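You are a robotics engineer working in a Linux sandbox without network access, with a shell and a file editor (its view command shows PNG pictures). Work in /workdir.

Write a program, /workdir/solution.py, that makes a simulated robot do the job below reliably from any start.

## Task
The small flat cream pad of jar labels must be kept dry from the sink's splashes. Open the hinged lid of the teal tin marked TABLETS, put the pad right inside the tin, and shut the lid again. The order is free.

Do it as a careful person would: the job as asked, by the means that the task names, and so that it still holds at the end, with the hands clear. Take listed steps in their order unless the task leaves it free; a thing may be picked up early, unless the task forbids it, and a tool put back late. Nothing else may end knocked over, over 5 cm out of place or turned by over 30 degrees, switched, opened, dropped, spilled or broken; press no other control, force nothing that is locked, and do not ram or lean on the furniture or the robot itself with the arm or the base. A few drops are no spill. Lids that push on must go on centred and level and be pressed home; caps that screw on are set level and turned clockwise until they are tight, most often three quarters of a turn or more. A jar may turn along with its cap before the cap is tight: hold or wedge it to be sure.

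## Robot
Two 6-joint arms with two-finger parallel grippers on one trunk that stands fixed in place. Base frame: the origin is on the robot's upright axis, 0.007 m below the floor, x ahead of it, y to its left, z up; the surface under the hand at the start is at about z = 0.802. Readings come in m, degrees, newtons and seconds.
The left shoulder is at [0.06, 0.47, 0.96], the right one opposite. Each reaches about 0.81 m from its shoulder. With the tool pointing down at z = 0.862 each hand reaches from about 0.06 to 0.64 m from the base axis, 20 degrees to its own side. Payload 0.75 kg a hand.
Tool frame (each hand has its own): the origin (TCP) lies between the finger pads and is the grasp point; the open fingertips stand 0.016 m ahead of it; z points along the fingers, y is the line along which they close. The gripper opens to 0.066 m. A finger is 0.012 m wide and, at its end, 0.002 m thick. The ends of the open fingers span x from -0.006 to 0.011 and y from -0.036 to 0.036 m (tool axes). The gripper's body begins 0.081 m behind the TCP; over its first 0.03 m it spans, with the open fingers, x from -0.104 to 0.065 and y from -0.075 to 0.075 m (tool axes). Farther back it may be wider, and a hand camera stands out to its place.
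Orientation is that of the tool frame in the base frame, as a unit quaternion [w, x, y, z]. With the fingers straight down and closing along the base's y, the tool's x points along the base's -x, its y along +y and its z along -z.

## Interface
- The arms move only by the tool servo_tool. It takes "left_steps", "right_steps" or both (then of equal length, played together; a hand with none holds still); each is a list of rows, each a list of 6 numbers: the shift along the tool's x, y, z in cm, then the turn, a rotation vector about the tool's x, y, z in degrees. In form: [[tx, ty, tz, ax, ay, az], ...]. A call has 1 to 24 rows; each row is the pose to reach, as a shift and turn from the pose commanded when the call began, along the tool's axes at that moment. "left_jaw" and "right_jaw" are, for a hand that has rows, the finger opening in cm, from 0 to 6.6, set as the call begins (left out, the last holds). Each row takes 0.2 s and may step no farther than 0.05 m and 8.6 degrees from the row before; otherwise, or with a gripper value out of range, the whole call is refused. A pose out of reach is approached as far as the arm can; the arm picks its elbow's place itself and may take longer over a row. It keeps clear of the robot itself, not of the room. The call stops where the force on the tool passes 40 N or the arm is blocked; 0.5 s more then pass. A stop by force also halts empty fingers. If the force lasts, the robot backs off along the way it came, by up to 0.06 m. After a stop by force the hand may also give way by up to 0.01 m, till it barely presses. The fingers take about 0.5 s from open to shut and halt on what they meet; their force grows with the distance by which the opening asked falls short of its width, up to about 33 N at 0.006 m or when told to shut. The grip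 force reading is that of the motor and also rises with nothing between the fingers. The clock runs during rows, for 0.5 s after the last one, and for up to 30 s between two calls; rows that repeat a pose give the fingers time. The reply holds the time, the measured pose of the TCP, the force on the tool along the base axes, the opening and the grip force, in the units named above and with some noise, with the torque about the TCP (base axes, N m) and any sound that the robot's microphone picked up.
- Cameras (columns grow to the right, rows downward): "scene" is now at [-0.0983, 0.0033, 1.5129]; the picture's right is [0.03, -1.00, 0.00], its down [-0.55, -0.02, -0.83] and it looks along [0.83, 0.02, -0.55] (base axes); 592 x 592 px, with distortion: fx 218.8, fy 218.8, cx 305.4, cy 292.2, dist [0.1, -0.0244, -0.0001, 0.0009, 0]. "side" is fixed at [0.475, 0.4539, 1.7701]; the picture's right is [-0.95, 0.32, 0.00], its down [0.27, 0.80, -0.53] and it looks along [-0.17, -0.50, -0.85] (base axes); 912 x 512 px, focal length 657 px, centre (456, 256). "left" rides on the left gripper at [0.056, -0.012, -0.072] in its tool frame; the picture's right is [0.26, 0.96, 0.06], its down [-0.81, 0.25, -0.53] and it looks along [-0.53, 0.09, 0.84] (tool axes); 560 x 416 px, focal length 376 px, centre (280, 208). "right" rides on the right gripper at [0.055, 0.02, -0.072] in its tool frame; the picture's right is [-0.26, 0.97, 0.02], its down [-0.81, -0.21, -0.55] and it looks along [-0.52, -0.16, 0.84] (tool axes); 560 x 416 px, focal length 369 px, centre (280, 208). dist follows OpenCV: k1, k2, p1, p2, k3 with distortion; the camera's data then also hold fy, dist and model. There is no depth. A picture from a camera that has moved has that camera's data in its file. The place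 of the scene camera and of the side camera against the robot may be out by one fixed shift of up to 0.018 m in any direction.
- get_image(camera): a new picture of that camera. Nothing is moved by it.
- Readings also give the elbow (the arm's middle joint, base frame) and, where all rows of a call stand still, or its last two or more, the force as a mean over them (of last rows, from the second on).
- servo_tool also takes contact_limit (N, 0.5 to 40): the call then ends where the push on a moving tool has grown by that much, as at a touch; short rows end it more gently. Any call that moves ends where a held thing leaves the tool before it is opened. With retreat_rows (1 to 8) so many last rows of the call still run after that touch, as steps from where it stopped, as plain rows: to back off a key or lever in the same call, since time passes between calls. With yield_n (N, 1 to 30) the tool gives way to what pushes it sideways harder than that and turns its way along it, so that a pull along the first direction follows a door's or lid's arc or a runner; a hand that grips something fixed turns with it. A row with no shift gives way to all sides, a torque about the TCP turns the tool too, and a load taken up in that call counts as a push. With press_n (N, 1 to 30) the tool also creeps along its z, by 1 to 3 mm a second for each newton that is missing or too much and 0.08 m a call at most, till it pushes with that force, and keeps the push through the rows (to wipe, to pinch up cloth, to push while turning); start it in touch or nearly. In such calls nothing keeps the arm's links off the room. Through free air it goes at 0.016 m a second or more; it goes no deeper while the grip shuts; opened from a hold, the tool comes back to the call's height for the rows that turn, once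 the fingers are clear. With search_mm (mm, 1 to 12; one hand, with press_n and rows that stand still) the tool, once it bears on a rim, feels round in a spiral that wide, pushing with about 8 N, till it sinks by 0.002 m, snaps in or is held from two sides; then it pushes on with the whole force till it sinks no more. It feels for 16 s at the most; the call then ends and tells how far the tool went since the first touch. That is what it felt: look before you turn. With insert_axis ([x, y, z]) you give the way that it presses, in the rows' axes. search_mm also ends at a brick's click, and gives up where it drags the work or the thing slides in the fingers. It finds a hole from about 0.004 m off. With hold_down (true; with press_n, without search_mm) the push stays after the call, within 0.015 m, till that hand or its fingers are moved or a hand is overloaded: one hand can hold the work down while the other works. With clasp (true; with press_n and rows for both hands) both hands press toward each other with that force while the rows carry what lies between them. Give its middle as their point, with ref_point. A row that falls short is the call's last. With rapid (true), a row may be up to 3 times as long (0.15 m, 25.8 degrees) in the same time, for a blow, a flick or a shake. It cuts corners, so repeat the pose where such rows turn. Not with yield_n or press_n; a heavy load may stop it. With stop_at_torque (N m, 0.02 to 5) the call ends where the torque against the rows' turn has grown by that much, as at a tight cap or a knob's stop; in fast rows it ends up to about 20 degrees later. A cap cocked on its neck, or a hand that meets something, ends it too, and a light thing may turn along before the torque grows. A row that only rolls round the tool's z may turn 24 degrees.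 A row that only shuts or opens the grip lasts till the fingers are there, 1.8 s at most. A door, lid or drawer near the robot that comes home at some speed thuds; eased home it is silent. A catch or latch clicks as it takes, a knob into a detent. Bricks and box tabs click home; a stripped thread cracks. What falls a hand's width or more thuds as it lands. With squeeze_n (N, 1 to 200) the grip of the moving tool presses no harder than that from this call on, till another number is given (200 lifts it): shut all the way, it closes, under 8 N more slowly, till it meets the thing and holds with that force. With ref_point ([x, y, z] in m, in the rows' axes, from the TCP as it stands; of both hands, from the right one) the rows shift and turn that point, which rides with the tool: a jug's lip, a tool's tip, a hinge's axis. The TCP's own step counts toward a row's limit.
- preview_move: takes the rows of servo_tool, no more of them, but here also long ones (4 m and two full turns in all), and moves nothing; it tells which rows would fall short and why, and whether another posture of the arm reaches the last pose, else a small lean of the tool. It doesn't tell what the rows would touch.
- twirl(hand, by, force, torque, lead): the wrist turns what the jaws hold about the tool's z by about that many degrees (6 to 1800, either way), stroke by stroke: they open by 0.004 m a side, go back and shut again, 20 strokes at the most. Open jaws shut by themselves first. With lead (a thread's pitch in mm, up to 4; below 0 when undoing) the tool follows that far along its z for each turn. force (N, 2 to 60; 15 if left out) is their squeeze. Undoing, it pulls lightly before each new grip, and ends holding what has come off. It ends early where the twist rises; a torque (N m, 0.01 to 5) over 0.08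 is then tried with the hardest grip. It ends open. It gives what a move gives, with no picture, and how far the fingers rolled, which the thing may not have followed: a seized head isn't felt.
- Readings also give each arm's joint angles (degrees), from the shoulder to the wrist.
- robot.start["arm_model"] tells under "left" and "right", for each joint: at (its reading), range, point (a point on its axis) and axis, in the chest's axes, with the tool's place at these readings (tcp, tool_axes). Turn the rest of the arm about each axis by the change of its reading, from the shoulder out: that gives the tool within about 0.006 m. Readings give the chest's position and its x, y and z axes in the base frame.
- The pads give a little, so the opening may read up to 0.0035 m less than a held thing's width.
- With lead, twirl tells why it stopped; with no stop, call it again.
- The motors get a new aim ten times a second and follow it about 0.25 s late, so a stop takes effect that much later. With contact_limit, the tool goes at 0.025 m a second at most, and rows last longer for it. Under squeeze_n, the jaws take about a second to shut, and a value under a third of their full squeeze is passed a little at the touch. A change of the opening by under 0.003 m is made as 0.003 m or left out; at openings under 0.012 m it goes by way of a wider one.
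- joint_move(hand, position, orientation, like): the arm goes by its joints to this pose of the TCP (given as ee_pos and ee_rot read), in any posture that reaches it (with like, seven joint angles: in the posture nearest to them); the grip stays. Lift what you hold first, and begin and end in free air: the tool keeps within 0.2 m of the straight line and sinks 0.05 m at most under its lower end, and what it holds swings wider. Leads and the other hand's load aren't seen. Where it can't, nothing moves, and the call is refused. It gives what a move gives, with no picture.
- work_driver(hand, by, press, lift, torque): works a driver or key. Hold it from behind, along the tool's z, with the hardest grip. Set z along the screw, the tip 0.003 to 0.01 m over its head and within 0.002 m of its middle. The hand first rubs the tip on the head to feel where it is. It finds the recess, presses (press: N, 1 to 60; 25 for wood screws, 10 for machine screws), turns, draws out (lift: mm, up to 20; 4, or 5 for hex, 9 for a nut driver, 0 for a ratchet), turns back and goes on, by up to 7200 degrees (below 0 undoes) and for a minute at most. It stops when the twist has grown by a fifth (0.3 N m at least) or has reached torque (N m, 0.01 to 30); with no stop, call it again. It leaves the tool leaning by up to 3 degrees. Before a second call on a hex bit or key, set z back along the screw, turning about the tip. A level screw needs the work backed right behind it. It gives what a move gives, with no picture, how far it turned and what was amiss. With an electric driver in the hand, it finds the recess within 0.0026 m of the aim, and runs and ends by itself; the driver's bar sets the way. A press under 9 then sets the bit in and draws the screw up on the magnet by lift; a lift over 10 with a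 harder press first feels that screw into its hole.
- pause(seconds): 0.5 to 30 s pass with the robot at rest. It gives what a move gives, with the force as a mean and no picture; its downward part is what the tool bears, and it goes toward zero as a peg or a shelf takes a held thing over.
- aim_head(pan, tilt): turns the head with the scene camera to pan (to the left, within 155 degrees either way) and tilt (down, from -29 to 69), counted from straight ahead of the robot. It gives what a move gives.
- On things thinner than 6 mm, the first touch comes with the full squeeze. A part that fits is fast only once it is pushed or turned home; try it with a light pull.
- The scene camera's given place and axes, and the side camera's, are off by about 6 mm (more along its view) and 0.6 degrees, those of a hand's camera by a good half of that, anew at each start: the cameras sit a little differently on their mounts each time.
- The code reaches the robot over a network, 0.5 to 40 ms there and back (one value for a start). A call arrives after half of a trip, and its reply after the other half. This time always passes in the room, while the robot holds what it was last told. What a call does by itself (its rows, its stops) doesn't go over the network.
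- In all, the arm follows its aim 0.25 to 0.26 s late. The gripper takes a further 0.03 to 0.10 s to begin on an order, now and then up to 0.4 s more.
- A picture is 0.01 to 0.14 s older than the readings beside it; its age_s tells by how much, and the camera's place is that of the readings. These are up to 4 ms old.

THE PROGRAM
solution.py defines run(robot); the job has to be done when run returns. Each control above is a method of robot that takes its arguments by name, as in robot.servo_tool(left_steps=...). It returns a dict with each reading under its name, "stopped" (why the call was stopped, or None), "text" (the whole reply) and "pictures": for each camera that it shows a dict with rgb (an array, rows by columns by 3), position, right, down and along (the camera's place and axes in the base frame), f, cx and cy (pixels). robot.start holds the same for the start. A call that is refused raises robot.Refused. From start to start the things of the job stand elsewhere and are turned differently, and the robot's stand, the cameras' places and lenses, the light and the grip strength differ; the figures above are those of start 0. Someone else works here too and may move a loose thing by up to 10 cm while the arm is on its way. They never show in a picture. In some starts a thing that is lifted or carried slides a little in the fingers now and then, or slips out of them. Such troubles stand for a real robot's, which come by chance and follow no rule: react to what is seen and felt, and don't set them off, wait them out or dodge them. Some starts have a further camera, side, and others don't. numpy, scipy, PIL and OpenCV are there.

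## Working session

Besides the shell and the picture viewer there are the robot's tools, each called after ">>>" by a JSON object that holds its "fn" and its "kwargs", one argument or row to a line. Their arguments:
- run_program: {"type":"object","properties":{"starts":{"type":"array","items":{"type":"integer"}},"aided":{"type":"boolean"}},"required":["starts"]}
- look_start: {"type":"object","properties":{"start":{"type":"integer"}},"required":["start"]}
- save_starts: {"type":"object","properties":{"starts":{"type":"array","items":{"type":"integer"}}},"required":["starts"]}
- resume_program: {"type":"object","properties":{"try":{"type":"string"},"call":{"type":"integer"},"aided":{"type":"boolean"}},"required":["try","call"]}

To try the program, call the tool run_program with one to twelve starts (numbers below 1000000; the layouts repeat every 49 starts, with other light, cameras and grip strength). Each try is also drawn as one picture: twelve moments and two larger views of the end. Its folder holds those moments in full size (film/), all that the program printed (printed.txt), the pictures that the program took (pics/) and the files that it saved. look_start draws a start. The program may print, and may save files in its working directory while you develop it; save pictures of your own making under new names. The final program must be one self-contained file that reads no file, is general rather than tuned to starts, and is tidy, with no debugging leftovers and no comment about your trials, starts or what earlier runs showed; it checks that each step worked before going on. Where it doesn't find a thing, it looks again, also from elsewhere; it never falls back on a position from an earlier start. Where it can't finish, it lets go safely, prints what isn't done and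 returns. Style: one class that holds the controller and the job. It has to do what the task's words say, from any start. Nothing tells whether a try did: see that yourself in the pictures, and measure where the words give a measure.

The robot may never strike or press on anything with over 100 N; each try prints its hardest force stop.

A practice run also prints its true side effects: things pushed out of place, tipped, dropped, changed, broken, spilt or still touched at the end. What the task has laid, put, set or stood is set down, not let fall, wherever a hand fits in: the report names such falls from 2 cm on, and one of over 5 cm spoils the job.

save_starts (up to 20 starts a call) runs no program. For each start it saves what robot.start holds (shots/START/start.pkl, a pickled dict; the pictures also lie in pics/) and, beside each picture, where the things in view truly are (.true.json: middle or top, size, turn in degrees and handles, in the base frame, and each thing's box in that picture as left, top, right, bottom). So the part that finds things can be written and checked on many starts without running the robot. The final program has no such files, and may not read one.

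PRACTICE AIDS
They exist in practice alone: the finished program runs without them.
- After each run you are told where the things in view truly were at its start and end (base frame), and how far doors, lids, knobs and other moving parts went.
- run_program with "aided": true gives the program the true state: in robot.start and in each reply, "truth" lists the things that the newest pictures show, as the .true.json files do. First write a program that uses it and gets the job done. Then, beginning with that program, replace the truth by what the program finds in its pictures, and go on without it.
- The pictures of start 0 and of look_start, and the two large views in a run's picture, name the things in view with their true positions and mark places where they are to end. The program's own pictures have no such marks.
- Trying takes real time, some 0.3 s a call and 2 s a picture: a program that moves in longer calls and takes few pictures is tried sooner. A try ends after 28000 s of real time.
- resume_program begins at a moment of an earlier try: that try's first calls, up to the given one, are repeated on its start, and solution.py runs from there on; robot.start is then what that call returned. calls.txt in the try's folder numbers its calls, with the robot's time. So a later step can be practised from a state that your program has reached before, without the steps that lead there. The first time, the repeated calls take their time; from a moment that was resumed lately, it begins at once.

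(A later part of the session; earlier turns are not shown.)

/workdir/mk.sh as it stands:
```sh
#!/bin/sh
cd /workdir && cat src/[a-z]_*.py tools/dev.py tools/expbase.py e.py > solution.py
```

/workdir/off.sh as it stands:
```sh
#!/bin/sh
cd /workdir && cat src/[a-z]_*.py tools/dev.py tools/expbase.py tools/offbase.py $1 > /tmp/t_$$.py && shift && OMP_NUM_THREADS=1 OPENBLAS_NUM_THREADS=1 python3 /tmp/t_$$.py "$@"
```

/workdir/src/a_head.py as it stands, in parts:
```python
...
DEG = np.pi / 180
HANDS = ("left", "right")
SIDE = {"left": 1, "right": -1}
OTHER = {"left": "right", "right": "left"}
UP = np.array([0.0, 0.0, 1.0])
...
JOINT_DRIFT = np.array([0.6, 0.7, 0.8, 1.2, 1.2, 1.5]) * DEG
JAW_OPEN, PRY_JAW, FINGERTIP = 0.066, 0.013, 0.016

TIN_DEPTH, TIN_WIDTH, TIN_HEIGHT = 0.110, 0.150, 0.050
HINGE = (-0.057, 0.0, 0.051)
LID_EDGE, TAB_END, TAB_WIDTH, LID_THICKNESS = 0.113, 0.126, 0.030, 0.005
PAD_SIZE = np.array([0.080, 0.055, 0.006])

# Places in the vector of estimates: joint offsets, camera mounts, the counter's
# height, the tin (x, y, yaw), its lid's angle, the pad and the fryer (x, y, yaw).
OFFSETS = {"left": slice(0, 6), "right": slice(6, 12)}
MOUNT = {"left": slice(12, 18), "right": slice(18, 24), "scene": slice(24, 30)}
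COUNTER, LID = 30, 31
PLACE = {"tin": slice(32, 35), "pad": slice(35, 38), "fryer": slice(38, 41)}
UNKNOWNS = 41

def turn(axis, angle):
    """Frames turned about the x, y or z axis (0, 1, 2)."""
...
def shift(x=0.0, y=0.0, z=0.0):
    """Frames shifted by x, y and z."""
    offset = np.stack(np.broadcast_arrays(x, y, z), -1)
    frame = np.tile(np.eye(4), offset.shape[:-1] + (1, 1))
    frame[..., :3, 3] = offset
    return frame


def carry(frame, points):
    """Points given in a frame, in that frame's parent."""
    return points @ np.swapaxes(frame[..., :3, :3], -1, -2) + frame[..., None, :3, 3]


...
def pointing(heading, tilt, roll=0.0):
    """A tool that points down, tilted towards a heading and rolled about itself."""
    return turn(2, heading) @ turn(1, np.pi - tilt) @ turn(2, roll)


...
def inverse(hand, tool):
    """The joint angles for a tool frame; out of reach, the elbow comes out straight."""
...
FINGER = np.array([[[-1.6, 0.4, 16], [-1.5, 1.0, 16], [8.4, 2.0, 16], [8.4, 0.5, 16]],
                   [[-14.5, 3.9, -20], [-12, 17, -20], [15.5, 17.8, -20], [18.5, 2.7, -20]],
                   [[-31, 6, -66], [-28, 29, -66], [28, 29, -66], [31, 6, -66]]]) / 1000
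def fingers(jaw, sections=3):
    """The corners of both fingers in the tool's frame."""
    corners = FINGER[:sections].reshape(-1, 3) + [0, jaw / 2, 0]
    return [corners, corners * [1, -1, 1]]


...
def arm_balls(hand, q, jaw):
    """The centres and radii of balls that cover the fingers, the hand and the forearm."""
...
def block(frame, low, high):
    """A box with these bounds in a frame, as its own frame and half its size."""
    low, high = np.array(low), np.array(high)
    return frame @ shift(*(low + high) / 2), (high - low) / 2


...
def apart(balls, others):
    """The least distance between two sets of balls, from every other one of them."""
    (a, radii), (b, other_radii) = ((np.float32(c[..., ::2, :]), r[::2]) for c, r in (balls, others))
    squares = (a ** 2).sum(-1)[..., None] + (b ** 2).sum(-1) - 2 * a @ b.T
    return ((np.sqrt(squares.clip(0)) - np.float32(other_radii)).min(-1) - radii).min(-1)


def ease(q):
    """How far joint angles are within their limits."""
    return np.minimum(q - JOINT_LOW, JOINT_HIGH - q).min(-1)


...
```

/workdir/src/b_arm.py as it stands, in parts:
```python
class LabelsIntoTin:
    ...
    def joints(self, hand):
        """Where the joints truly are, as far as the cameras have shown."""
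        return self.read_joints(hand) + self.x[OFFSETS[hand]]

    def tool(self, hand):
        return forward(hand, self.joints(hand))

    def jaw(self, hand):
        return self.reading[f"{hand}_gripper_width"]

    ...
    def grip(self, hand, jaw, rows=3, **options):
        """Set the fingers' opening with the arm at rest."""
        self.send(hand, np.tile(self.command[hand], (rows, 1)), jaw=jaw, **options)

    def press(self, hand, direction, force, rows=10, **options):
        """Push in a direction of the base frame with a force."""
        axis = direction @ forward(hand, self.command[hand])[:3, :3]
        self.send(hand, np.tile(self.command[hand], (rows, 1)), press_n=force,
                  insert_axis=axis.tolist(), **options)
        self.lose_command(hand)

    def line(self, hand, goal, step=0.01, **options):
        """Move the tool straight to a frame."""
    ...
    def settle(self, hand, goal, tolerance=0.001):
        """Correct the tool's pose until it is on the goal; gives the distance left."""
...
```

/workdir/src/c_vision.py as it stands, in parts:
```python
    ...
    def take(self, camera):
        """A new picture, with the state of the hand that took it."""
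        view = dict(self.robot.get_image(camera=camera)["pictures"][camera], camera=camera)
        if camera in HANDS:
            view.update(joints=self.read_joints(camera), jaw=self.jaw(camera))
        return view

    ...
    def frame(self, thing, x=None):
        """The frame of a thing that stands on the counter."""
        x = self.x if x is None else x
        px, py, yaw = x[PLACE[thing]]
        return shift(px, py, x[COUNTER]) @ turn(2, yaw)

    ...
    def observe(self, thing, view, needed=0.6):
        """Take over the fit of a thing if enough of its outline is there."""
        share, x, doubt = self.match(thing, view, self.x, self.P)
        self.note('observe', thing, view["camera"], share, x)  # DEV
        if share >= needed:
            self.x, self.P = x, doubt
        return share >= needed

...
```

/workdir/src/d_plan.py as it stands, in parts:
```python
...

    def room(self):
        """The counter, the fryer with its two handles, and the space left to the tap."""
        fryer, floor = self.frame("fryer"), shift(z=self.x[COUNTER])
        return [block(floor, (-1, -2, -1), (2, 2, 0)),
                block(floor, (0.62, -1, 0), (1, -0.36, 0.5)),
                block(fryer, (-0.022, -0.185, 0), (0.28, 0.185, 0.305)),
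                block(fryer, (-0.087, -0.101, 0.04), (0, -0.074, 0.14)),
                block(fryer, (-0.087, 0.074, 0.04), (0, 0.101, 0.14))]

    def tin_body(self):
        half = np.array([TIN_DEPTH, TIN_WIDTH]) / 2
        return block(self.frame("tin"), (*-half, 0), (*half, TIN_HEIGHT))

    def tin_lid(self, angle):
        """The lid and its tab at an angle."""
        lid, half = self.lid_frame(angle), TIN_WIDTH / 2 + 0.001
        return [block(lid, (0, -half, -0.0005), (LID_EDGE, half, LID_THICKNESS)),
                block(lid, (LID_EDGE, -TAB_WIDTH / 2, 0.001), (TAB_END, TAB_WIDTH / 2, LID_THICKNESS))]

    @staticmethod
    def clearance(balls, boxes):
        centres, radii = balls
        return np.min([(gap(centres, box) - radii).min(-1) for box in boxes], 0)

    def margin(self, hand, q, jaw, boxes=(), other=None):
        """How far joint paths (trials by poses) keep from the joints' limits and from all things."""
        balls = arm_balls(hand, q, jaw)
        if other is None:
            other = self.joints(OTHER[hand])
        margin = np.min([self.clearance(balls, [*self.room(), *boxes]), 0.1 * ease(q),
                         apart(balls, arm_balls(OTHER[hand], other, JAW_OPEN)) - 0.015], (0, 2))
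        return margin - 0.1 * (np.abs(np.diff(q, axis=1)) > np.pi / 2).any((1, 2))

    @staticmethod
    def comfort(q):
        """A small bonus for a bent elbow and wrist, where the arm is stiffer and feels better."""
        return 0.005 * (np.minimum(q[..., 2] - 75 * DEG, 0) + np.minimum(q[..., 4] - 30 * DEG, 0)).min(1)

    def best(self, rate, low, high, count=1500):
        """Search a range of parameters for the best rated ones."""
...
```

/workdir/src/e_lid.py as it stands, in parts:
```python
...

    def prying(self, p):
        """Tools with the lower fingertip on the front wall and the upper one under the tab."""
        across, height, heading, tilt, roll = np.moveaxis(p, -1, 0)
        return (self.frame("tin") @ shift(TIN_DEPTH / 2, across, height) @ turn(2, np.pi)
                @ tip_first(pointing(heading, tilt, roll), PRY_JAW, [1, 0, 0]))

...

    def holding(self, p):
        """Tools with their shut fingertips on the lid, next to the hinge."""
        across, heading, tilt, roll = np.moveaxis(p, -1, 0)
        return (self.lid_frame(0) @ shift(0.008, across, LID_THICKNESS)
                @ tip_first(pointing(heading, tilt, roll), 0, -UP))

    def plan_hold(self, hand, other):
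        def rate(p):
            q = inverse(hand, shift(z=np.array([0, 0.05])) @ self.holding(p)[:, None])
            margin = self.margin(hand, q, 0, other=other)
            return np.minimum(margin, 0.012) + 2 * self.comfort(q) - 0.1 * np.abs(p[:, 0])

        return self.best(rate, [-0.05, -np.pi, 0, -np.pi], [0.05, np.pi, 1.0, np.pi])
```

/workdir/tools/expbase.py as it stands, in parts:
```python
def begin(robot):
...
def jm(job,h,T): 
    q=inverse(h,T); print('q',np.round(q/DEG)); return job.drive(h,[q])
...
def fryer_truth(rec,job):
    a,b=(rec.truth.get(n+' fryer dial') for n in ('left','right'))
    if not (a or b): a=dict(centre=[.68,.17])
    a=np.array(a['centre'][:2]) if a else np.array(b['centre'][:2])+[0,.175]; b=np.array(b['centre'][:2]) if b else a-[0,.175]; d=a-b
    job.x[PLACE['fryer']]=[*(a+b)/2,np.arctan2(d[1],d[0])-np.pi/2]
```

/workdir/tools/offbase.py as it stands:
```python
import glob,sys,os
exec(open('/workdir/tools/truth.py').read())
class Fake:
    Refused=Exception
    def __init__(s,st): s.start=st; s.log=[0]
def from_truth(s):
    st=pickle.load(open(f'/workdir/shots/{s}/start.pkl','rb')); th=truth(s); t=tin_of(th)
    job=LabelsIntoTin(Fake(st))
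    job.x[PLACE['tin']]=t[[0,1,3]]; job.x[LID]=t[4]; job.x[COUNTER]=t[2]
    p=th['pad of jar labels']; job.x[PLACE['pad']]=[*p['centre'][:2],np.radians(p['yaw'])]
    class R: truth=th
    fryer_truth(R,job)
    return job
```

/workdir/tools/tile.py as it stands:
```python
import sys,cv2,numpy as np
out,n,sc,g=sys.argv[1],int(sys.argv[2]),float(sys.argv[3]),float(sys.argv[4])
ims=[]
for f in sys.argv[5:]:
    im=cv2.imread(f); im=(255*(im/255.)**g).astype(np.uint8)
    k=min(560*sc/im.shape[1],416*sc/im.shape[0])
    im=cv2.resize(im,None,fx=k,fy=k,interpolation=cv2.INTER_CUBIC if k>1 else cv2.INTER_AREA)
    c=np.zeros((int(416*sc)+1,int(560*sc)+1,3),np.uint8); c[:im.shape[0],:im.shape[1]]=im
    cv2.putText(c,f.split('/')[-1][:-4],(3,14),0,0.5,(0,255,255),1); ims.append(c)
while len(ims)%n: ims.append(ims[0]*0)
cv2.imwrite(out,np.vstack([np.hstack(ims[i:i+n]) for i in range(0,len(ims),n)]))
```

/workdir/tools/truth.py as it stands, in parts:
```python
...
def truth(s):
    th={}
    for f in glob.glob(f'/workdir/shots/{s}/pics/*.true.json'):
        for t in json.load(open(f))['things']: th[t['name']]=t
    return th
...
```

```bash
cd /workdir && python3 - <<'EOF'
s=open('src/d_plan.py').read()
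a=s.index('    def room'); b=s.index('    def tin_body')
s=s[:a]+'''    def room(self):
        """The counter, the sink, the space left to the tap, and the fryer with its two handles."""
        return [block(self.frame("fryer"), low, high) for low, high in ROOM]

'''+s[b:]
a=s.index('    def margin'); b=s.index('    @staticmethod\n    def comfort')
s=s[:a]+'''    def margin(self, hand, q, jaw, boxes=(), other=None):
        """How far joint paths (trials by poses) keep from the joints' limits and from all things."""
        margin = 0.1 * ease(q).min(1) - 0.1 * (np.abs(np.diff(q, axis=1)) > np.pi / 2).any((1, 2))
        other = self.joints(OTHER[hand]) if other is None else other
        usable = margin > 0
        balls = arm_balls(hand, q[usable], jaw)
        free = np.minimum(self.clearance(balls, [*self.room(), *boxes]),
                          apart(balls, arm_balls(OTHER[hand], other, JAW_OPEN)) - 0.015)
        margin[usable] = np.minimum(margin[usable], free.min(1))
        margin[~usable] -= 0.05
        return margin

'''+s[b:]
s=s.replace("np.minimum(q[..., 4] - 30 * DEG, 0)","2 * np.minimum(q[..., 4] - 30 * DEG, 0)")
open('src/d_plan.py','w').write(s)
s=open('src/a_head.py').read()
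s=s.replace('''PAD_SIZE = np.array([0.080, 0.055, 0.006])
''','''PAD_SIZE = np.array([0.080, 0.055, 0.006])
# The bounds of the counter, the sink, the tap, the fryer and its handles, from between its dials.
ROOM = [((-0.6, -2, -1), (1, 1, 0)),
        ((-0.36, -2, 0), (0.3, -0.255, 0.03)),
        ((-0.04, -0.86, 0), (0.3, -0.47, 0.5)),
        ((-0.022, -0.185, 0), (0.28, 0.185, 0.305)),
        ((-0.087, -0.101, 0.04), (0, -0.074, 0.14)),
        ((-0.087, 0.074, 0.04), (0, 0.101, 0.14))]
''').replace("JAW_OPEN, PRY_JAW, FINGERTIP = 0.066, 0.013, 0.016","JAW_OPEN, FINGERTIP = 0.066, 0.016")
open('src/a_head.py','w').write(s)
s=open('src/e_lid.py').read()
a=s.index('    def prying'); b=s.index('    def holding')
s=s[:a]+'''    def prying(self, p, lever=0.0, out=0.0, back=0.0, up=0.0):
        """Tools whose lower finger lies under the tab's side, with its tip on the front wall."""
        side, flip, slope, swing = np.moveaxis(p, -1, 0)
        side, flip = np.copysign(1, side), np.copysign(1, flip)
        ramp = (self.frame("tin") @ shift(TIN_DEPTH / 2 + out, side * TAB_WIDTH / 2, HINGE[2] + up)
                @ pointing(-side * np.pi / 2, np.pi / 2 - slope))
        corner = np.where(side * flip > 0, FINGER[0, 0, 0], FINGER[0, 2, 0])
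        return (ramp @ shift(z=PRY_DEPTH - back) @ turn(1, lever) @ turn(0, side * swing)
                @ turn(2, flip * np.pi / 2) @ shift(-corner, flip * JAW_OPEN / 2, -FINGERTIP))

    def plan_pry(self, hand):
        def rate(p):
            q = inverse(hand, np.stack([self.prying(p, out=0.01, back=0.05), self.prying(p, up=-0.003),
                                        self.prying(p, PRY_LEVER / 2), self.prying(p, PRY_LEVER, up=0.012)], 1))
            rubbing = self.clearance(arm_balls(hand, q[:, 1], JAW_OPEN), self.tin_lid(0)[:1])
            return (np.minimum(self.margin(hand, q, JAW_OPEN), 0.008) + self.comfort(q)
                    - np.abs(rubbing - 0.003) - 0.01 * (p[:, 2] - 30 * DEG))

        return self.best(rate, [-1, -1, 25 * DEG, 20 * DEG], [1, 1, 45 * DEG, 38 * DEG], 400)

'''+s[b:]
open('src/e_lid.py','w').write(s)
s=open('src/a_head.py').read()
s=s.replace("# The bounds of the counter","PRY_DEPTH, PRY_LEVER = 0.028, 20 * DEG\n# The bounds of the counter")
open('src/a_head.py','w').write(s)
EOF
cat > /tmp/o.py <<'EOF'
for s in range(49):
    job=from_truth(s)
    job.joints=lambda h: inverse(h,shift(.25,.45*SIDE[h],1.16)@pointing(0,0))
    t0=time.time(); res=[]
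    for h in HANDS:
        sc,p=job.plan_pry(h); q=inverse(h,job.prying(p,PRY_LEVER)); s2,p2=job.plan_hold(OTHER[h],q); res.append((min(sc,s2),sc,s2,h,p,p2,q))
    _,sc,s2,h,p,p2,q=max(res,key=lambda r:r[0]); T=job.prying(p)
    if s==0: print(carry(np.linalg.inv(job.frame('tin'))@T,np.vstack(fingers(JAW_OPEN,1))))
    print(s,'S' if job.x[LID]<.02 else ' ','phi %4.0f'%((job.x[34]/DEG+180)%360-180),'%.1f %.1f'%(sc*1e3,s2*1e3),h[0],np.sign(p[:2]),np.round(p[2:]/DEG),'elb %.0f w %.0f'%(q[2]/DEG,q[4]/DEG),'alt %.0f'%(1e3*min(r[0] for r in res)),'%.1fs'%(time.time()-t0))
EOF
./off.sh /tmp/o.py
```

```text
[[ 0.0642 -0.0131  0.0356]
 [ 0.0641 -0.0128  0.0351]
 [ 0.055  -0.0088  0.0361]
 [ 0.055  -0.0095  0.0374]
 [ 0.0642 -0.0444  0.0946]
 [ 0.0641 -0.0447  0.0952]
 [ 0.055  -0.0416  0.0979]
 [ 0.055  -0.0409  0.0966]]
0   phi   25 -53.1 12.0 l [ 1. -1.] [28. 24.] elb 38 w 72 alt -123 0.8s
1 S phi   33 -97.1 12.0 l [1. 1.] [25. 20.] elb 19 w 61 alt -131 0.6s
2 S phi  -71 1.1 12.0 r [-1.  1.] [45. 20.] elb 62 w 47 alt -126 1.0s
3   phi -109 3.5 10.6 r [-1. -1.] [44. 25.] elb 81 w 37 alt -119 0.9s
4 S phi  167 7.3 9.3 l [-1. -1.] [25. 28.] elb 64 w 27 alt -22 1.2s
5   phi    1 -120.0 12.0 l [ 1. -1.] [34. 25.] elb 0 w 95 alt -121 0.6s
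6 S phi   21 -59.9 11.9 l [ 1. -1.] [25. 20.] elb 35 w 71 alt -120 0.5s
7   phi  -77 -9.9 11.8 r [-1.  1.] [31. 33.] elb 92 w 26 alt -119 0.7s
8 S phi  -36 -61.6 9.6 r [-1.  1.] [25. 20.] elb 35 w 64 alt -119 0.4s
9 S phi  100 -14.0 12.0 l [1. 1.] [25. 28.] elb 72 w 30 alt -120 0.9s
10 S phi   94 -15.4 12.0 l [1. 1.] [25. 28.] elb 74 w 22 alt -119 0.8s
11 S phi  170 3.6 11.1 l [-1. -1.] [25. 23.] elb 78 w 23 alt -18 1.4s
12 S phi   94 4.3 11.2 l [1. 1.] [25. 24.] elb 90 w 20 alt -119 0.9s
13 S phi   82 2.9 12.0 l [ 1. -1.] [45. 24.] elb 64 w 43 alt -125 1.0s
14 S phi  -66 -3.1 12.0 r [-1.  1.] [38. 24.] elb 52 w 48 alt -129 0.9s
15   phi -172 5.0 11.7 l [-1. -1.] [37. 28.] elb 71 w 41 alt -7 1.2s
16 S phi  126 8.9 8.6 l [ 1. -1.] [25. 24.] elb 83 w 52 alt -119 1.0s
17   phi -169 4.6 8.2 l [-1. -1.] [39. 28.] elb 62 w 45 alt 2 1.3s
18   phi    3 -53.9 12.0 l [ 1. -1.] [25. 22.] elb 38 w 78 alt -80 0.8s
19   phi  161 6.2 8.7 l [-1. -1.] [38. 28.] elb 75 w 32 alt -20 1.2s
20 S phi -113 8.9 10.8 r [-1. -1.] [25. 28.] elb 88 w 36 alt -119 0.9s
21   phi  133 8.9 12.0 l [-1.  1.] [25. 24.] elb 85 w 54 alt -9 1.4s
22 S phi  -82 -3.4 12.0 r [-1.  1.] [37. 24.] elb 61 w 38 alt -125 0.9s
23   phi   93 7.7 12.0 l [1. 1.] [25. 28.] elb 93 w 22 alt -122 0.9s
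24 S phi  153 8.9 9.7 l [-1. -1.] [25. 28.] elb 98 w 33 alt -12 1.4s
25 S phi -137 6.6 12.0 r [1. 1.] [38. 28.] elb 78 w 40 alt -7 1.5s
26 S phi  155 8.4 11.1 l [-1. -1.] [25. 28.] elb 106 w 26 alt 5 1.4s
27 S phi  -19 -118.5 12.0 l [ 1. -1.] [25. 22.] elb 0 w 105 alt -119 0.5s
28 S phi   71 -16.8 12.0 l [ 1. -1.] [39. 24.] elb 44 w 50 alt -122 0.8s
29 S phi  -83 4.3 12.0 r [-1. -1.] [37. 27.] elb 75 w 31 alt -119 1.0s
30   phi    7 -53.6 11.4 r [-1.  1.] [25. 20.] elb 41 w 88 alt -119 1.1s
31 S phi  109 8.6 10.2 l [1. 1.] [25. 28.] elb 104 w 27 alt -119 1.0s
32   phi  113 8.9 12.0 l [1. 1.] [25. 28.] elb 94 w 40 alt -119 1.1s
33   phi  166 6.5 11.1 l [-1. -1.] [25. 27.] elb 90 w 18 alt 5 1.4s
34 S phi  -99 3.7 10.3 r [-1.  1.] [44. 25.] elb 55 w 45 alt -119 0.8s
35   phi -150 5.5 9.2 r [1. 1.] [40. 28.] elb 68 w 40 alt -6 1.4s
36   phi  -90 7.4 12.0 r [-1. -1.] [26. 28.] elb 86 w 23 alt -123 1.0s
37 S phi -178 3.8 11.8 l [-1. -1.] [45. 29.] elb 60 w 50 alt -4 1.4s
38   phi  131 -6.7 8.7 l [1. 1.] [25. 28.] elb 46 w 63 alt -70 0.7s
39   phi  172 2.5 10.5 l [-1.  1.] [45. 23.] elb 63 w 43 alt 2 1.3s
40   phi -175 4.4 -3.7 r [1. 1.] [38. 27.] elb 78 w 29 alt -9 0.8s
41   phi   78 -14.8 12.0 l [ 1. -1.] [40. 20.] elb 63 w 42 alt -123 0.7s
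42 S phi -156 4.7 4.3 r [1. 1.] [38. 28.] elb 54 w 41 alt -30 1.2s
43 S phi -137 8.9 11.7 r [-1. -1.] [25. 28.] elb 83 w 65 alt -57 1.1s
44 S phi -115 2.3 12.0 r [-1. -1.] [43. 25.] elb 72 w 44 alt -119 0.9s
45   phi -152 6.3 10.2 r [1. 1.] [38. 28.] elb 73 w 38 alt -4 1.3s
46 S phi   98 -14.5 10.8 l [1. 1.] [25. 28.] elb 89 w 20 alt -119 0.8s
47 S phi  -35 0.8 10.8 r [-1.  1.] [31. 23.] elb 56 w 63 alt -122 1.0s
48 S phi -162 3.8 12.0 r [ 1. -1.] [36. 24.] elb 46 w 43 alt 2 1.4s
```

```bash
cd /workdir && cat > e.py <<'EOF'
def run(robot):
    rec,job=begin(robot); fryer_truth(rec,job)
    try:
        res=[]
        for h in HANDS:
            sc,p=job.plan_pry(h); q=inverse(h,job.prying(p,PRY_LEVER)); s2,p2=job.plan_hold(OTHER[h],q); res.append((min(sc,s2),h,p,p2))
        sc,h,p,p2=max(res,key=lambda r:r[0]); g=OTHER[h]; print(sc,h,p,p2)
        n=job.frame('tin')[:3,0]; F=job.frame('tin')[:3,:3].T
        pry=lambda *a,**k: job.prying(p,*a,**k)
        hold=lambda up=0: shift(z=up)@job.holding(p2)
        jm(job,g,hold(.07)); job.observe('tin',job.take(g),.35)
        jm(job,h,pry(out=.01,back=.09,up=.03)); job.observe('tin',job.take(h),.35)
        job.line(h,pry(out=.006,back=.04)); job.observe('tin',job.take(h),.35)
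        job.line(g,hold(.02)); job.observe('tin',job.take(g),.35); job.grip(g,0); job.settle(g,hold(.006),.002)
        job.press(g,-UP,15,hold_down=True)
        job.settle(h,pry(out=.003,up=-.003),.0015); job.take(h)
        def rep(i,T): print(' pry',(F@(job.tool(h)-T)[:3,3]*1000).round(1),(F@job.reading[h+'_force']).round(0),'hold',(F@job.reading[g+'_force']).round(0),(F@(job.tool(g)-hold())[:3,3]*1000).round(0),job.jaw(h),job.reading[h+'_grasp_force'],[l for l in job.reading['text'].split('\n') if 'sound' in l or 'click' in l],end=' '); job.take('scene'); t=rec.truth['tablets tin']; print(i,t['centre'],t['yaw'],t.get('tilt'),'lid',rec.truth['tablets tin lid']['now'])
        rep('at',pry())
        job.line(h,pry(out=-.01),.003,free=False); rep('in',pry()); job.take(h)
        for k in range(1,5):
            job.line(h,pry(PRY_LEVER*k/4,out=-.01,up=.002),.003,free=False); rep('lever',pry(PRY_LEVER*k/4))
        job.take(h)
        job.line(h,pry(PRY_LEVER,out=0,up=.012),.003,free=False); rep('lift',pry(PRY_LEVER))
        job.line(g,hold(.06)); job.line(h,pry(PRY_LEVER,out=.005)); job.line(h,pry(out=.03,back=.06)); rep('off',pry())
    finally: pickle.dump(rec.log,open('log.pkl','wb'))
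EOF
./mk.sh
```

```text
(no output)
```

>>> {"fn": "run_program", "kwargs": {
  "starts": [2,37,43],
  "aided": true
}}

```text
start 2: the program ran to its end; ended at 50 s after 39 calls; force stops 1, the hardest at 40 N; side effects: none; picture: runs/017_start2/film.png
truly, at the start (base frame, m): tablets tin lid middle [0.373, 0.051, 0.966], turned to -0.0 degrees (shut 0.0, open 100.0); pad of jar labels middle [0.382, 0.239, 0.915], turned -98.0 degrees; tablets tin middle [0.373, 0.052, 0.937], turned 19.0 degrees; left fryer dial middle [0.543, 0.268, 1.16], turned to 0.0 degrees (shut 0.0, open 240.0); right fryer dial middle [0.557, 0.094, 1.16], turned to 0.0 degrees (shut 0.0, open 240.0); left fryer drawer middle [0.585, 0.272, 0.989], slid to 0.0 (shut 0.0, open 0.2); right fryer drawer middle [0.599, 0.097, 0.989], slid to 0.0 (shut 0.0, open 0.2); washing-up bowl middle [0.541, -0.667, 0.876], turned -86.0 degrees; air fryer middle [0.685, 0.192, 1.065], turned -86.0 degrees
truly, at the end (base frame, m): tablets tin lid middle [0.377, 0.018, 0.966], turned to -0.0 degrees (shut 0.0, open 100.0); pad of jar labels middle [0.382, 0.239, 0.915], turned -98.0 degrees; tablets tin middle [0.376, 0.019, 0.937], turned 9.0 degrees; right fryer dial middle [0.557, 0.094, 1.16], turned to 0.0 degrees (shut 0.0, open 240.0); right fryer drawer middle [0.599, 0.097, 0.989], slid to 0.0 (shut 0.0, open 0.2); left fryer dial middle [0.543, 0.268, 1.16], turned to 0.0 degrees (shut 0.0, open 240.0); left fryer drawer middle [0.585, 0.272, 0.989], slid to 0.0 (shut 0.0, open 0.2); air fryer middle [0.685, 0.192, 1.065], turned -86.0 degrees
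truly, parts that move: tablets tin lid turns from 0 (shut) to 100 (open) degrees: -0 at the start, -0 to 0.1 on the way, -0 at the end; left fryer dial turns from 0 (shut) to 240 (open) degrees: 0 at the start, 0 to 0 on the way, 0 at the end; right fryer dial turns from 0 (shut) to 240 (open) degrees: 0 at the start, 0 to 0 on the way, 0 at the end; left fryer drawer slides from 0 (shut) to 200 (open) mm: 0 at the start, 0 to 0 on the way, 0 at the end; right fryer drawer slides from 0 (shut) to 200 (open) mm: 0 at the start, 0 to 0 on the way, 0 at the end
0 fingers/left 0.72 mount [-1.1  4.  -0.4]
0 fingers/right 1.00 mount [ 1.9 -3.8 -4.2]
truth [0.373 0.052] [-71.  -0.] 0.912
0.0011369914353598844 right [-0.9878  0.9644  0.7854  0.3575] [-0.      0.2069  0.6068 -2.7394]
q [ -49.   11.   87.   -8.   48. -143.]
6 tin/left 0.81 at 0.373 0.052 -71 z0 0.912 lid -1.1 rel [ 7.6 -5.3  4.7] dq [ 0.  -0.4 -0.2  0.3  2.2 -1.4]
q [ 59.  16.  85. -17.  33. 132.]
8 tin/right 0.94 at 0.373 0.051 -70 z0 0.912 lid -1.2 rel [ 0.8 -0.1 -8.5] dq [ 0.5  1.2 -0.5 -2.  -0.9 -1. ]
10 tin/right 0.96 at 0.373 0.051 -71 z0 0.912 lid -1.0 rel [-2.5  1.9 -0.2] dq [ 1.   1.4 -0.7 -3.  -0.4 -0.3]
12 tin/left 0.88 at 0.373 0.051 -71 z0 0.912 lid -1.3 rel [ 1.1  5.9 -0.2] dq [ 1.4  0.1 -0.8 -2.1  2.8 -0.6]
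STOP 19 stopped in row 4 (right hand): the force on the tool passed its limit at 40 N (the readings are from after the stop); the commanded pose is now the measured one
 pry [ 0.7  2.6 24.3] [2. 0. 2.] hold [ 0. -1.  0.] [4. 4. 1.] 0.0651 0.1 [] at [0.381, 0.051, 0.938] 22.0 0 lid 0.0
 pry [-4.   4.3 22.3] [ 15. -12.   9.] hold [-1.  1. -2.] [4. 6. 1.] 0.0596 0.1 [] in [0.382, 0.055, 0.937] 22.0 0 lid -0.0
 pry [-5.4  3.7 23.8] [ 12. -16.   9.] hold [-2.  0. -1.] [4. 5. 1.] 0.0598 0.0 [] lever [0.382, 0.056, 0.937] 22.0 0 lid -0.0
 pry [-6.4  3.3 24.5] [ 10. -13.   9.] hold [-2. -1. -2.] [4. 5. 1.] 0.0598 0.0 [] lever [0.382, 0.056, 0.937] 22.0 0 lid -0.0
 pry [-7.   2.9 24.7] [ 11. -16.   8.] hold [-2. -0. -1.] [4. 5. 1.] 0.0602 0.1 [] lever [0.382, 0.056, 0.937] 22.0 0 lid -0.0
 pry [-7.3  2.1 25.3] [ 12. -16.   8.] hold [-1.  0. -2.] [4. 5. 1.] 0.0605 0.1 [] lever [0.382, 0.056, 0.937] 22.0 0 lid -0.0
 pry [-5.4  1.3 24.5] [-7.  7.  8.] hold [-1. -1. -1.] [4. 5. 1.] 0.0584 0.0 [] lift [0.382, 0.056, 0.937] 22.0 0 lid -0.0
 pry [ 36.8 -43.5  23.6] [-9. 15.  0.] hold [ 0.  1. -9.] [-2.  4. 65.] 0.061 0.0 [] off [0.376, 0.019, 0.937] 9.0 0 lid -0.0

start 37: the program ran to its end; ended at 44 s after 40 calls; force stops 0; side effects: none; picture: runs/017_start37/film.png
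truly, at the start (base frame, m): tablets tin lid middle [0.393, -0.035, 0.97], turned to -0.0 degrees (shut 0.0, open 100.0); pad of jar labels middle [0.374, 0.172, 0.92], turned 18.0 degrees; tablets tin middle [0.394, -0.035, 0.942], turned -88.0 degrees; left fryer dial middle [0.573, 0.226, 1.164], turned to 0.0 degrees (shut 0.0, open 240.0); left fryer drawer middle [0.615, 0.227, 0.994], slid to 0.0 (shut 0.0, open 0.2); washing-up bowl middle [0.515, -0.716, 0.881], turned -87.0 degrees
truly, at the end (base frame, m): tablets tin lid middle [0.395, -0.042, 0.97], turned to -0.0 degrees (shut 0.0, open 100.0); pad of jar labels middle [0.374, 0.172, 0.92], turned 18.0 degrees; tablets tin middle [0.396, -0.042, 0.942], turned -81.0 degrees; dishwasher tablet middle [0.427, -0.087, 0.928], turned 8.0 degrees; right fryer drawer middle [0.621, 0.052, 0.994], slid to 0.0 (shut 0.0, open 0.2); right fryer dial middle [0.579, 0.051, 1.164], turned to 0.0 degrees (shut 0.0, open 240.0); left fryer drawer middle [0.615, 0.227, 0.994], slid to 0.0 (shut 0.0, open 0.2); left fryer dial middle [0.573, 0.226, 1.164], turned to 0.0 degrees (shut 0.0, open 240.0); air fryer middle [0.711, 0.143, 1.069], turned -88.0 degrees
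truly, parts that move: tablets tin lid turns from 0 (shut) to 100 (open) degrees: -0 at the start, -0 to 0.1 on the way, -0 at the end; left fryer dial turns from 0 (shut) to 240 (open) degrees: 0 at the start, 0 to 0 on the way, 0 at the end; left fryer drawer slides from 0 (shut) to 200 (open) mm: 0 at the start, 0 to 0 on the way, 0 at the end; right fryer dial turns from 0 (shut) to 240 (open) degrees: 0 at the start, 0 to 0 on the way, 0 at the end; right fryer drawer slides from 0 (shut) to 200 (open) mm: 0 at the start, 0 to 0 on the way, 0 at the end
0 fingers/left 0.79 mount [-1.4  1.  -2.2]
0 fingers/right 0.99 mount [-2.4  2.3  7.7]
truth [ 0.394 -0.035] [-178.   -0.] 0.917
0.00382232411856891 left [-1.     -0.3902  0.7854  0.4975] [ 0.     -1.8023  0.9814  1.4493]
q [36. 29. 73. 53. 44. 12.]
6 tin/right 0.91 at 0.394 -0.035 -178 z0 0.917 lid -0.0 rel [-2.6  7.3 -0.2] dq [ 0.1  0.2  0.3 -0.5  0.5 -0.8]
q [-65.  16.  85.  23.  31. -93.]
8 tin/left 0.95 at 0.394 -0.035 -178 z0 0.917 lid 0.3 rel [-1.   4.1 -1.8] dq [-0.2  0.3 -0.2  0.4 -0.4 -0.3]
10 tin/left 0.99 at 0.394 -0.035 -178 z0 0.917 lid 0.3 rel [-2.3  1.3 -0.3] dq [-0.4  0.2 -0.   1.  -0.9 -1.1]
12 tin/right 0.98 at 0.394 -0.035 -178 z0 0.917 lid 0.3 rel [-1.4 -0.4  0.5] dq [ 0.2  0.1  0.3 -1.   0.5 -0.1]
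 pry [ 3.5 -0.  -2.7] [  3. -13.  -2.] hold [-1.  1. 18.] [-3. -3. -1.] 0.0659 0.0 [] at [0.395, -0.034, 0.942] -87.0 0 lid -0.0
 pry [-2.3  4.1 -0.3] [ 11. -18.  -2.] hold [-1. -0. 19.] [-3. -3. -2.] 0.0659 0.0 [] in [0.395, -0.034, 0.942] -87.0 0 lid -0.0
 pry [-2.5  2.7 -1.4] [ 10. -17.  -4.] hold [-2. -1. 18.] [-4. -3. -2.] 0.0659 0.1 [] lever [0.395, -0.034, 0.942] -87.0 0 lid 0.1
 pry [-3.6  1.5 -2.6] [ 11. -21.  -5.] hold [-1. -1. 19.] [-5. -3. -1.] 0.0659 0.1 [] lever [0.396, -0.035, 0.942] -87.0 0 lid 0.1
 pry [-3.7  1.6 -3.4] [ 10. -22.  -7.] hold [ 1. -0. 18.] [-5. -3. -1.] 0.0659 0.0 [] lever [0.397, -0.036, 0.943] -86.0 1 lid 0.1
 pry [-3.7  1.7 -3.2] [ 10. -24.  -7.] hold [ 0. -1. 18.] [-5. -3. -1.] 0.0659 0.0 [] lever [0.397, -0.037, 0.943] -85.0 2 lid 0.1
 pry [-1.  -1.5  7.6] [-7. 18. -5.] hold [ 1.  0. 19.] [-5. -3. -1.] 0.0659 0.1 [] lift [0.397, -0.039, 0.942] -82.0 1 lid 0.1
 pry [ 28.4 -42.6  38.1] [-4. 17. -1.] hold [ 1.  1. -8.] [ 0.  3. 31.] 0.0659 0.0 [] off [0.396, -0.042, 0.942] -81.0 0 lid -0.0

start 43: the program ran to its end; ended at 47 s after 37 calls; force stops 0; side effects: none; picture: runs/017_start43/film.png
truly, at the start (base frame, m): tablets tin lid middle [0.413, -0.042, 0.954], turned to 0.0 degrees (shut 0.0, open 100.0); pad of jar labels middle [0.422, 0.123, 0.904], turned -107.0 degrees; tablets tin middle [0.414, -0.042, 0.926], turned -47.0 degrees; right fryer dial middle [0.618, -0.009, 1.148], turned to 0.0 degrees (shut 0.0, open 240.0); right fryer drawer middle [0.66, -0.015, 0.977], slid to 0.0 (shut 0.0, open 0.2)
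truly, at the end (base frame, m): tablets tin lid middle [0.42, -0.046, 0.954], turned to 0.0 degrees (shut 0.0, open 100.0); pad of jar labels middle [0.422, 0.123, 0.904], turned -107.0 degrees; tablets tin middle [0.42, -0.046, 0.926], turned -41.0 degrees; right fryer drawer middle [0.66, -0.015, 0.977], slid to 0.0 (shut 0.0, open 0.2); right fryer dial middle [0.618, -0.009, 1.148], turned to 0.0 degrees (shut 0.0, open 240.0); left fryer drawer middle [0.681, 0.159, 0.977], slid to 0.0 (shut 0.0, open 0.2); left fryer dial middle [0.639, 0.164, 1.148], turned to 0.0 degrees (shut 0.0, open 240.0); air fryer middle [0.763, 0.061, 1.053], turned -97.0 degrees
truly, parts that move: tablets tin lid turns from 0 (shut) to 100 (open) degrees: 0 at the start, 0 to 0 on the way, 0 at the end; right fryer dial turns from 0 (shut) to 240 (open) degrees: 0 at the start, 0 to 0 on the way, 0 at the end; right fryer drawer slides from 0 (shut) to 200 (open) mm: 0 at the start, 0 to 0 on the way, 0 at the end; left fryer dial turns from 0 (shut) to 240 (open) degrees: 0 at the start, 0 to 0 on the way, 0 at the end; left fryer drawer slides from 0 (shut) to 200 (open) mm: 0 at the start, 0 to 0 on the way, 0 at the end
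0 fingers/left 0.76 mount [  4.1  -4.3 -12.2]
0 fingers/right 0.71 mount [-0.5 -1.1  2.6]
truth [ 0.414 -0.042] [-137.    0.] 0.901
0.00887233249585529 right [-0.5817 -0.3334  0.4363  0.4809] [-0.0009  1.0881  1.     -3.1402]
q [ -42.   33.   71.  -52.   35. -114.]
7 tin/left 0.74 at 0.414 -0.043 -137 z0 0.901 lid -0.8 rel [-1.1  4.8  9.9] dq [ 1.  -0.9  0.2  0.2  1.2 -0.2]
q [ 81.  40.  65. -67.  92.  29.]
9 tin/right 0.94 at 0.414 -0.042 -137 z0 0.901 lid -1.2 rel [-33.2  -9.9 -15.9] dq [-1.8  0.1  0.9  3.4  1.9 -1.9]
11 tin/right 0.91 at 0.414 -0.042 -137 z0 0.901 lid -1.0 rel [ 0.2  2.  -1.9] dq [-2.1  0.   0.8  3.5  1.9 -1.7]
13 tin/left 0.74 at 0.414 -0.042 -137 z0 0.901 lid -1.4 rel [ 4.1  1.6 -0.1] dq [ 0.9 -1.2  1.2 -0.1  0.1  0.7]
 pry [ 2.2 -0.1 -4.1] [-14. -11.  -3.] hold [-1.  4. 18.] [1. 8. 5.] 0.0659 0.1 [] at [0.414, -0.042, 0.926] -47.0 0 lid -0.0
 pry [-6.2 -0.7 -4.9] [24.  9.  1.] hold [-0.  3. 18.] [1. 8. 4.] 0.0659 0.0 [] in [0.418, -0.036, 0.926] -48.0 0 lid -0.0
 pry [-7.  -1.8 -3.1] [ 2. -5. -9.] hold [-1.  4. 19.] [1. 9. 4.] 0.0659 0.0 [] lever [0.419, -0.035, 0.926] -48.0 0 lid 0.0
 pry [-6.9 -2.9 -5.7] [-12. -13.  -5.] hold [-1.  4. 18.] [1. 9. 4.] 0.0659 0.1 [] lever [0.419, -0.035, 0.926] -48.0 0 lid 0.0
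 pry [-6.8 -3.7 -8.3] [-10. -11.  -9.] hold [-1.  4. 18.] [1. 9. 4.] 0.0659 0.1 [] lever [0.419, -0.035, 0.926] -48.0 0 lid 0.0
 pry [-6.8 -4.8 -9.7] [-15. -12.  -8.] hold [-0.  2. 19.] [1. 9. 5.] 0.0659 0.2 [] lever [0.419, -0.035, 0.926] -48.0 0 lid 0.0
 pry [ 0.5 -1.6  0.7] [-21. -10.  -9.] hold [-2. -1. 17.] [-1.  9.  5.] 0.0659 0.0 [] lift [0.419, -0.041, 0.929] -44.0 3 lid 0.0
 pry [ 29.4 -53.8  25. ] [12. 11. -0.] hold [ 0.  1. -8.] [-1. -4. 24.] 0.0659 0.0 [] off [0.42, -0.046, 0.926] -41.0 0 lid 0.0
```

```bash
cd /workdir && tail -16 runs/012_start13/printed.txt | cut -c1-200; tail -14 runs/011_start37/printed.txt | cut -c1-200;  python3 tools/tile.py v/a.png 3 0.9 0.8 $(ls runs/017_start37/pics/*left.png | tail -3) $(ls runs/017_start43/pics/*right.png | tail -3)
```

```text
17 tin/right 0.92 at 0.416 -0.040 82 z0 0.907 lid 0.2 rel [-0.1 -5.   3.8] dq [-0.4 -0.9  0.2  2.  -0.7 -0.4]
err [-0.3 -1.2  0.9]
jaw 0.0313 22.0
26 pinched tin [0.416, -0.04, 0.932] 172.0 0 lid -0.0 F [7.7, -5.2, 7.9] 
f0 [13.9, 12.7, 20.0]
time_s: 37.1
 [10.7, 9.9, 30.3] [ 1.1 -0.8  5.4]
  tool [-0.7  0.6  0.2] hold [10.1, 9.4, 30.1] [-0.1 -1.2  5.5] False 31 0 tin [0.416, -0.04, 0.932] 172.0 0 lid 0.0 F [14.6, -17.2, -4.0] 
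  tool [-0.2  1.4  0.9] hold [10.2, 9.5, 27.3] [ 0.5 -1.   5.8] False 33 1 tin [0.416, -0.039, 0.932] 173.0 0 lid 0.2 F [3.0, -6.4, -12.7] 
  tool [0.5 1.9 1.2] hold [8.6, 8.7, 28.1] [ 1.4 -0.8  5.8] False 35 2 tin [0.416, -0.038, 0.932] 173.0 0 lid 0.4 F [4.7, -8.2, -13.4] 
  tool [0.7 2.2 7. ] hold [12.2, 13.0, 31.6] [ 1.5 -0.9  5.8] False 37 3 tin [0.416, -0.038, 0.932] 173.0 0 lid 3.1 F [3.3, -6.4, -11.2] 
  tool [0.9 2.4 8.1] hold [10.9, 11.2, 31.2] [ 1.7 -0.9  5.8] False 39 4 tin [0.416, -0.038, 0.932] 173.0 0 lid 3.8 F [3.7, -9.2, -11.6] 
  tool [ 1.2  3.2 10.7] hold [11.9, 12.0, 29.9] [ 2.1 -1.   5.7] False 41 5 tin [0.416, -0.037, 0.932] 174.0 0 lid 4.9 F [4.4, -10.0, -11.6] 
  tool [ 1.4  3.7 14.5] hold [11.5, 11.4, 30.3] [ 2.3 -1.   5.7] False 43 6 tin [0.416, -0.036, 0.932] 174.0 0 lid 6.5 F [3.5, -9.7, -12.1] 
err [ -0.3  -0.8 -25.4]
49 off tin [0.415, -0.037, 0.932] 173.0 0 lid 2.6 F [-12.2, 13.3, -6.5] 
press [ 7.5 -5.6  8.8] [ 1.2  0.8 -1. ]
press [ 8.1 -4.7  8.9] [ 1.2  0.8 -1.1]
press [ 6.1 -4.2 10.5] [ 1.2  0.8 -1.1]
press [ 8.  -7.2 10. ] [ 1.2  1.  -1.1]
41 under tin [0.394, -0.036, 0.942] -88.0 0 lid -0.0 F [-5.9, -11.4, 2.3] 
  tool [-0.7  0.1 -1.1] hold [ 8.4 -6.8  9.5] [ 1.2  0.9 -1.1] 44 0 tin [0.394, -0.036, 0.942] -88.0 0 lid 0.0 F [0.9, -0.2, -8.8] 
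  tool [-0.6  0.2 -0.8] hold [ 9.4 -7.1 11.1] [ 1.2  0.9 -1.1] 46 1 tin [0.394, -0.036, 0.942] -88.0 0 lid 0.0 F [0.6, -0.9, -9.0] 
  tool [-0.3  0.5 -0.4] hold [ 9.6 -6.5  9.5] [ 1.3  0.9 -1. ] 48 2 tin [0.394, -0.036, 0.942] -88.0 0 lid 0.0 F [-0.5, -1.5, -9.9] 
  tool [-0.1  0.7  0.7] hold [10.4 -6.7  9.1] [ 1.6  1.2 -1. ] 50 3 tin [0.394, -0.036, 0.942] -88.0 1 lid 0.1 F [0.9, 1.1, -8.4] 
  tool [-0.2  0.7  2.8] hold [ 9.5 -7.   8.4] [ 2.1  1.3 -0.9] 52 4 tin [0.394, -0.036, 0.943] -88.0 2 lid 0.1 F [3.2, 5.3, -8.3] 
  tool [-0.   0.7  3.5] hold [ 9.8 -7.6  8.2] [ 2.2  1.1 -0.9] 54 5 tin [0.394, -0.035, 0.943] -88.0 2 lid 0.1 F [5.0, 5.0, -7.0] 
  tool [-0.2  0.4  3.7] hold [ 9.6 -7.1  8.8] [ 2.2  1.1 -0.9] 56 6 tin [0.394, -0.035, 0.944] -88.0 2 lid 0.1 F [2.4, 2.3, -11.1] 
  tool [-0.3  0.6  5.5] hold [ 9.8 -6.4  8.5] [ 2.5  1.2 -0.9] 58 7 tin [0.394, -0.035, 0.944] -88.0 3 lid 0.1 F [2.4, 4.0, -10.1] 
70 off tin [0.396, -0.027, 0.942] -93.0 0 lid -0.0 F [5.0, 6.9, -1.2] 
```

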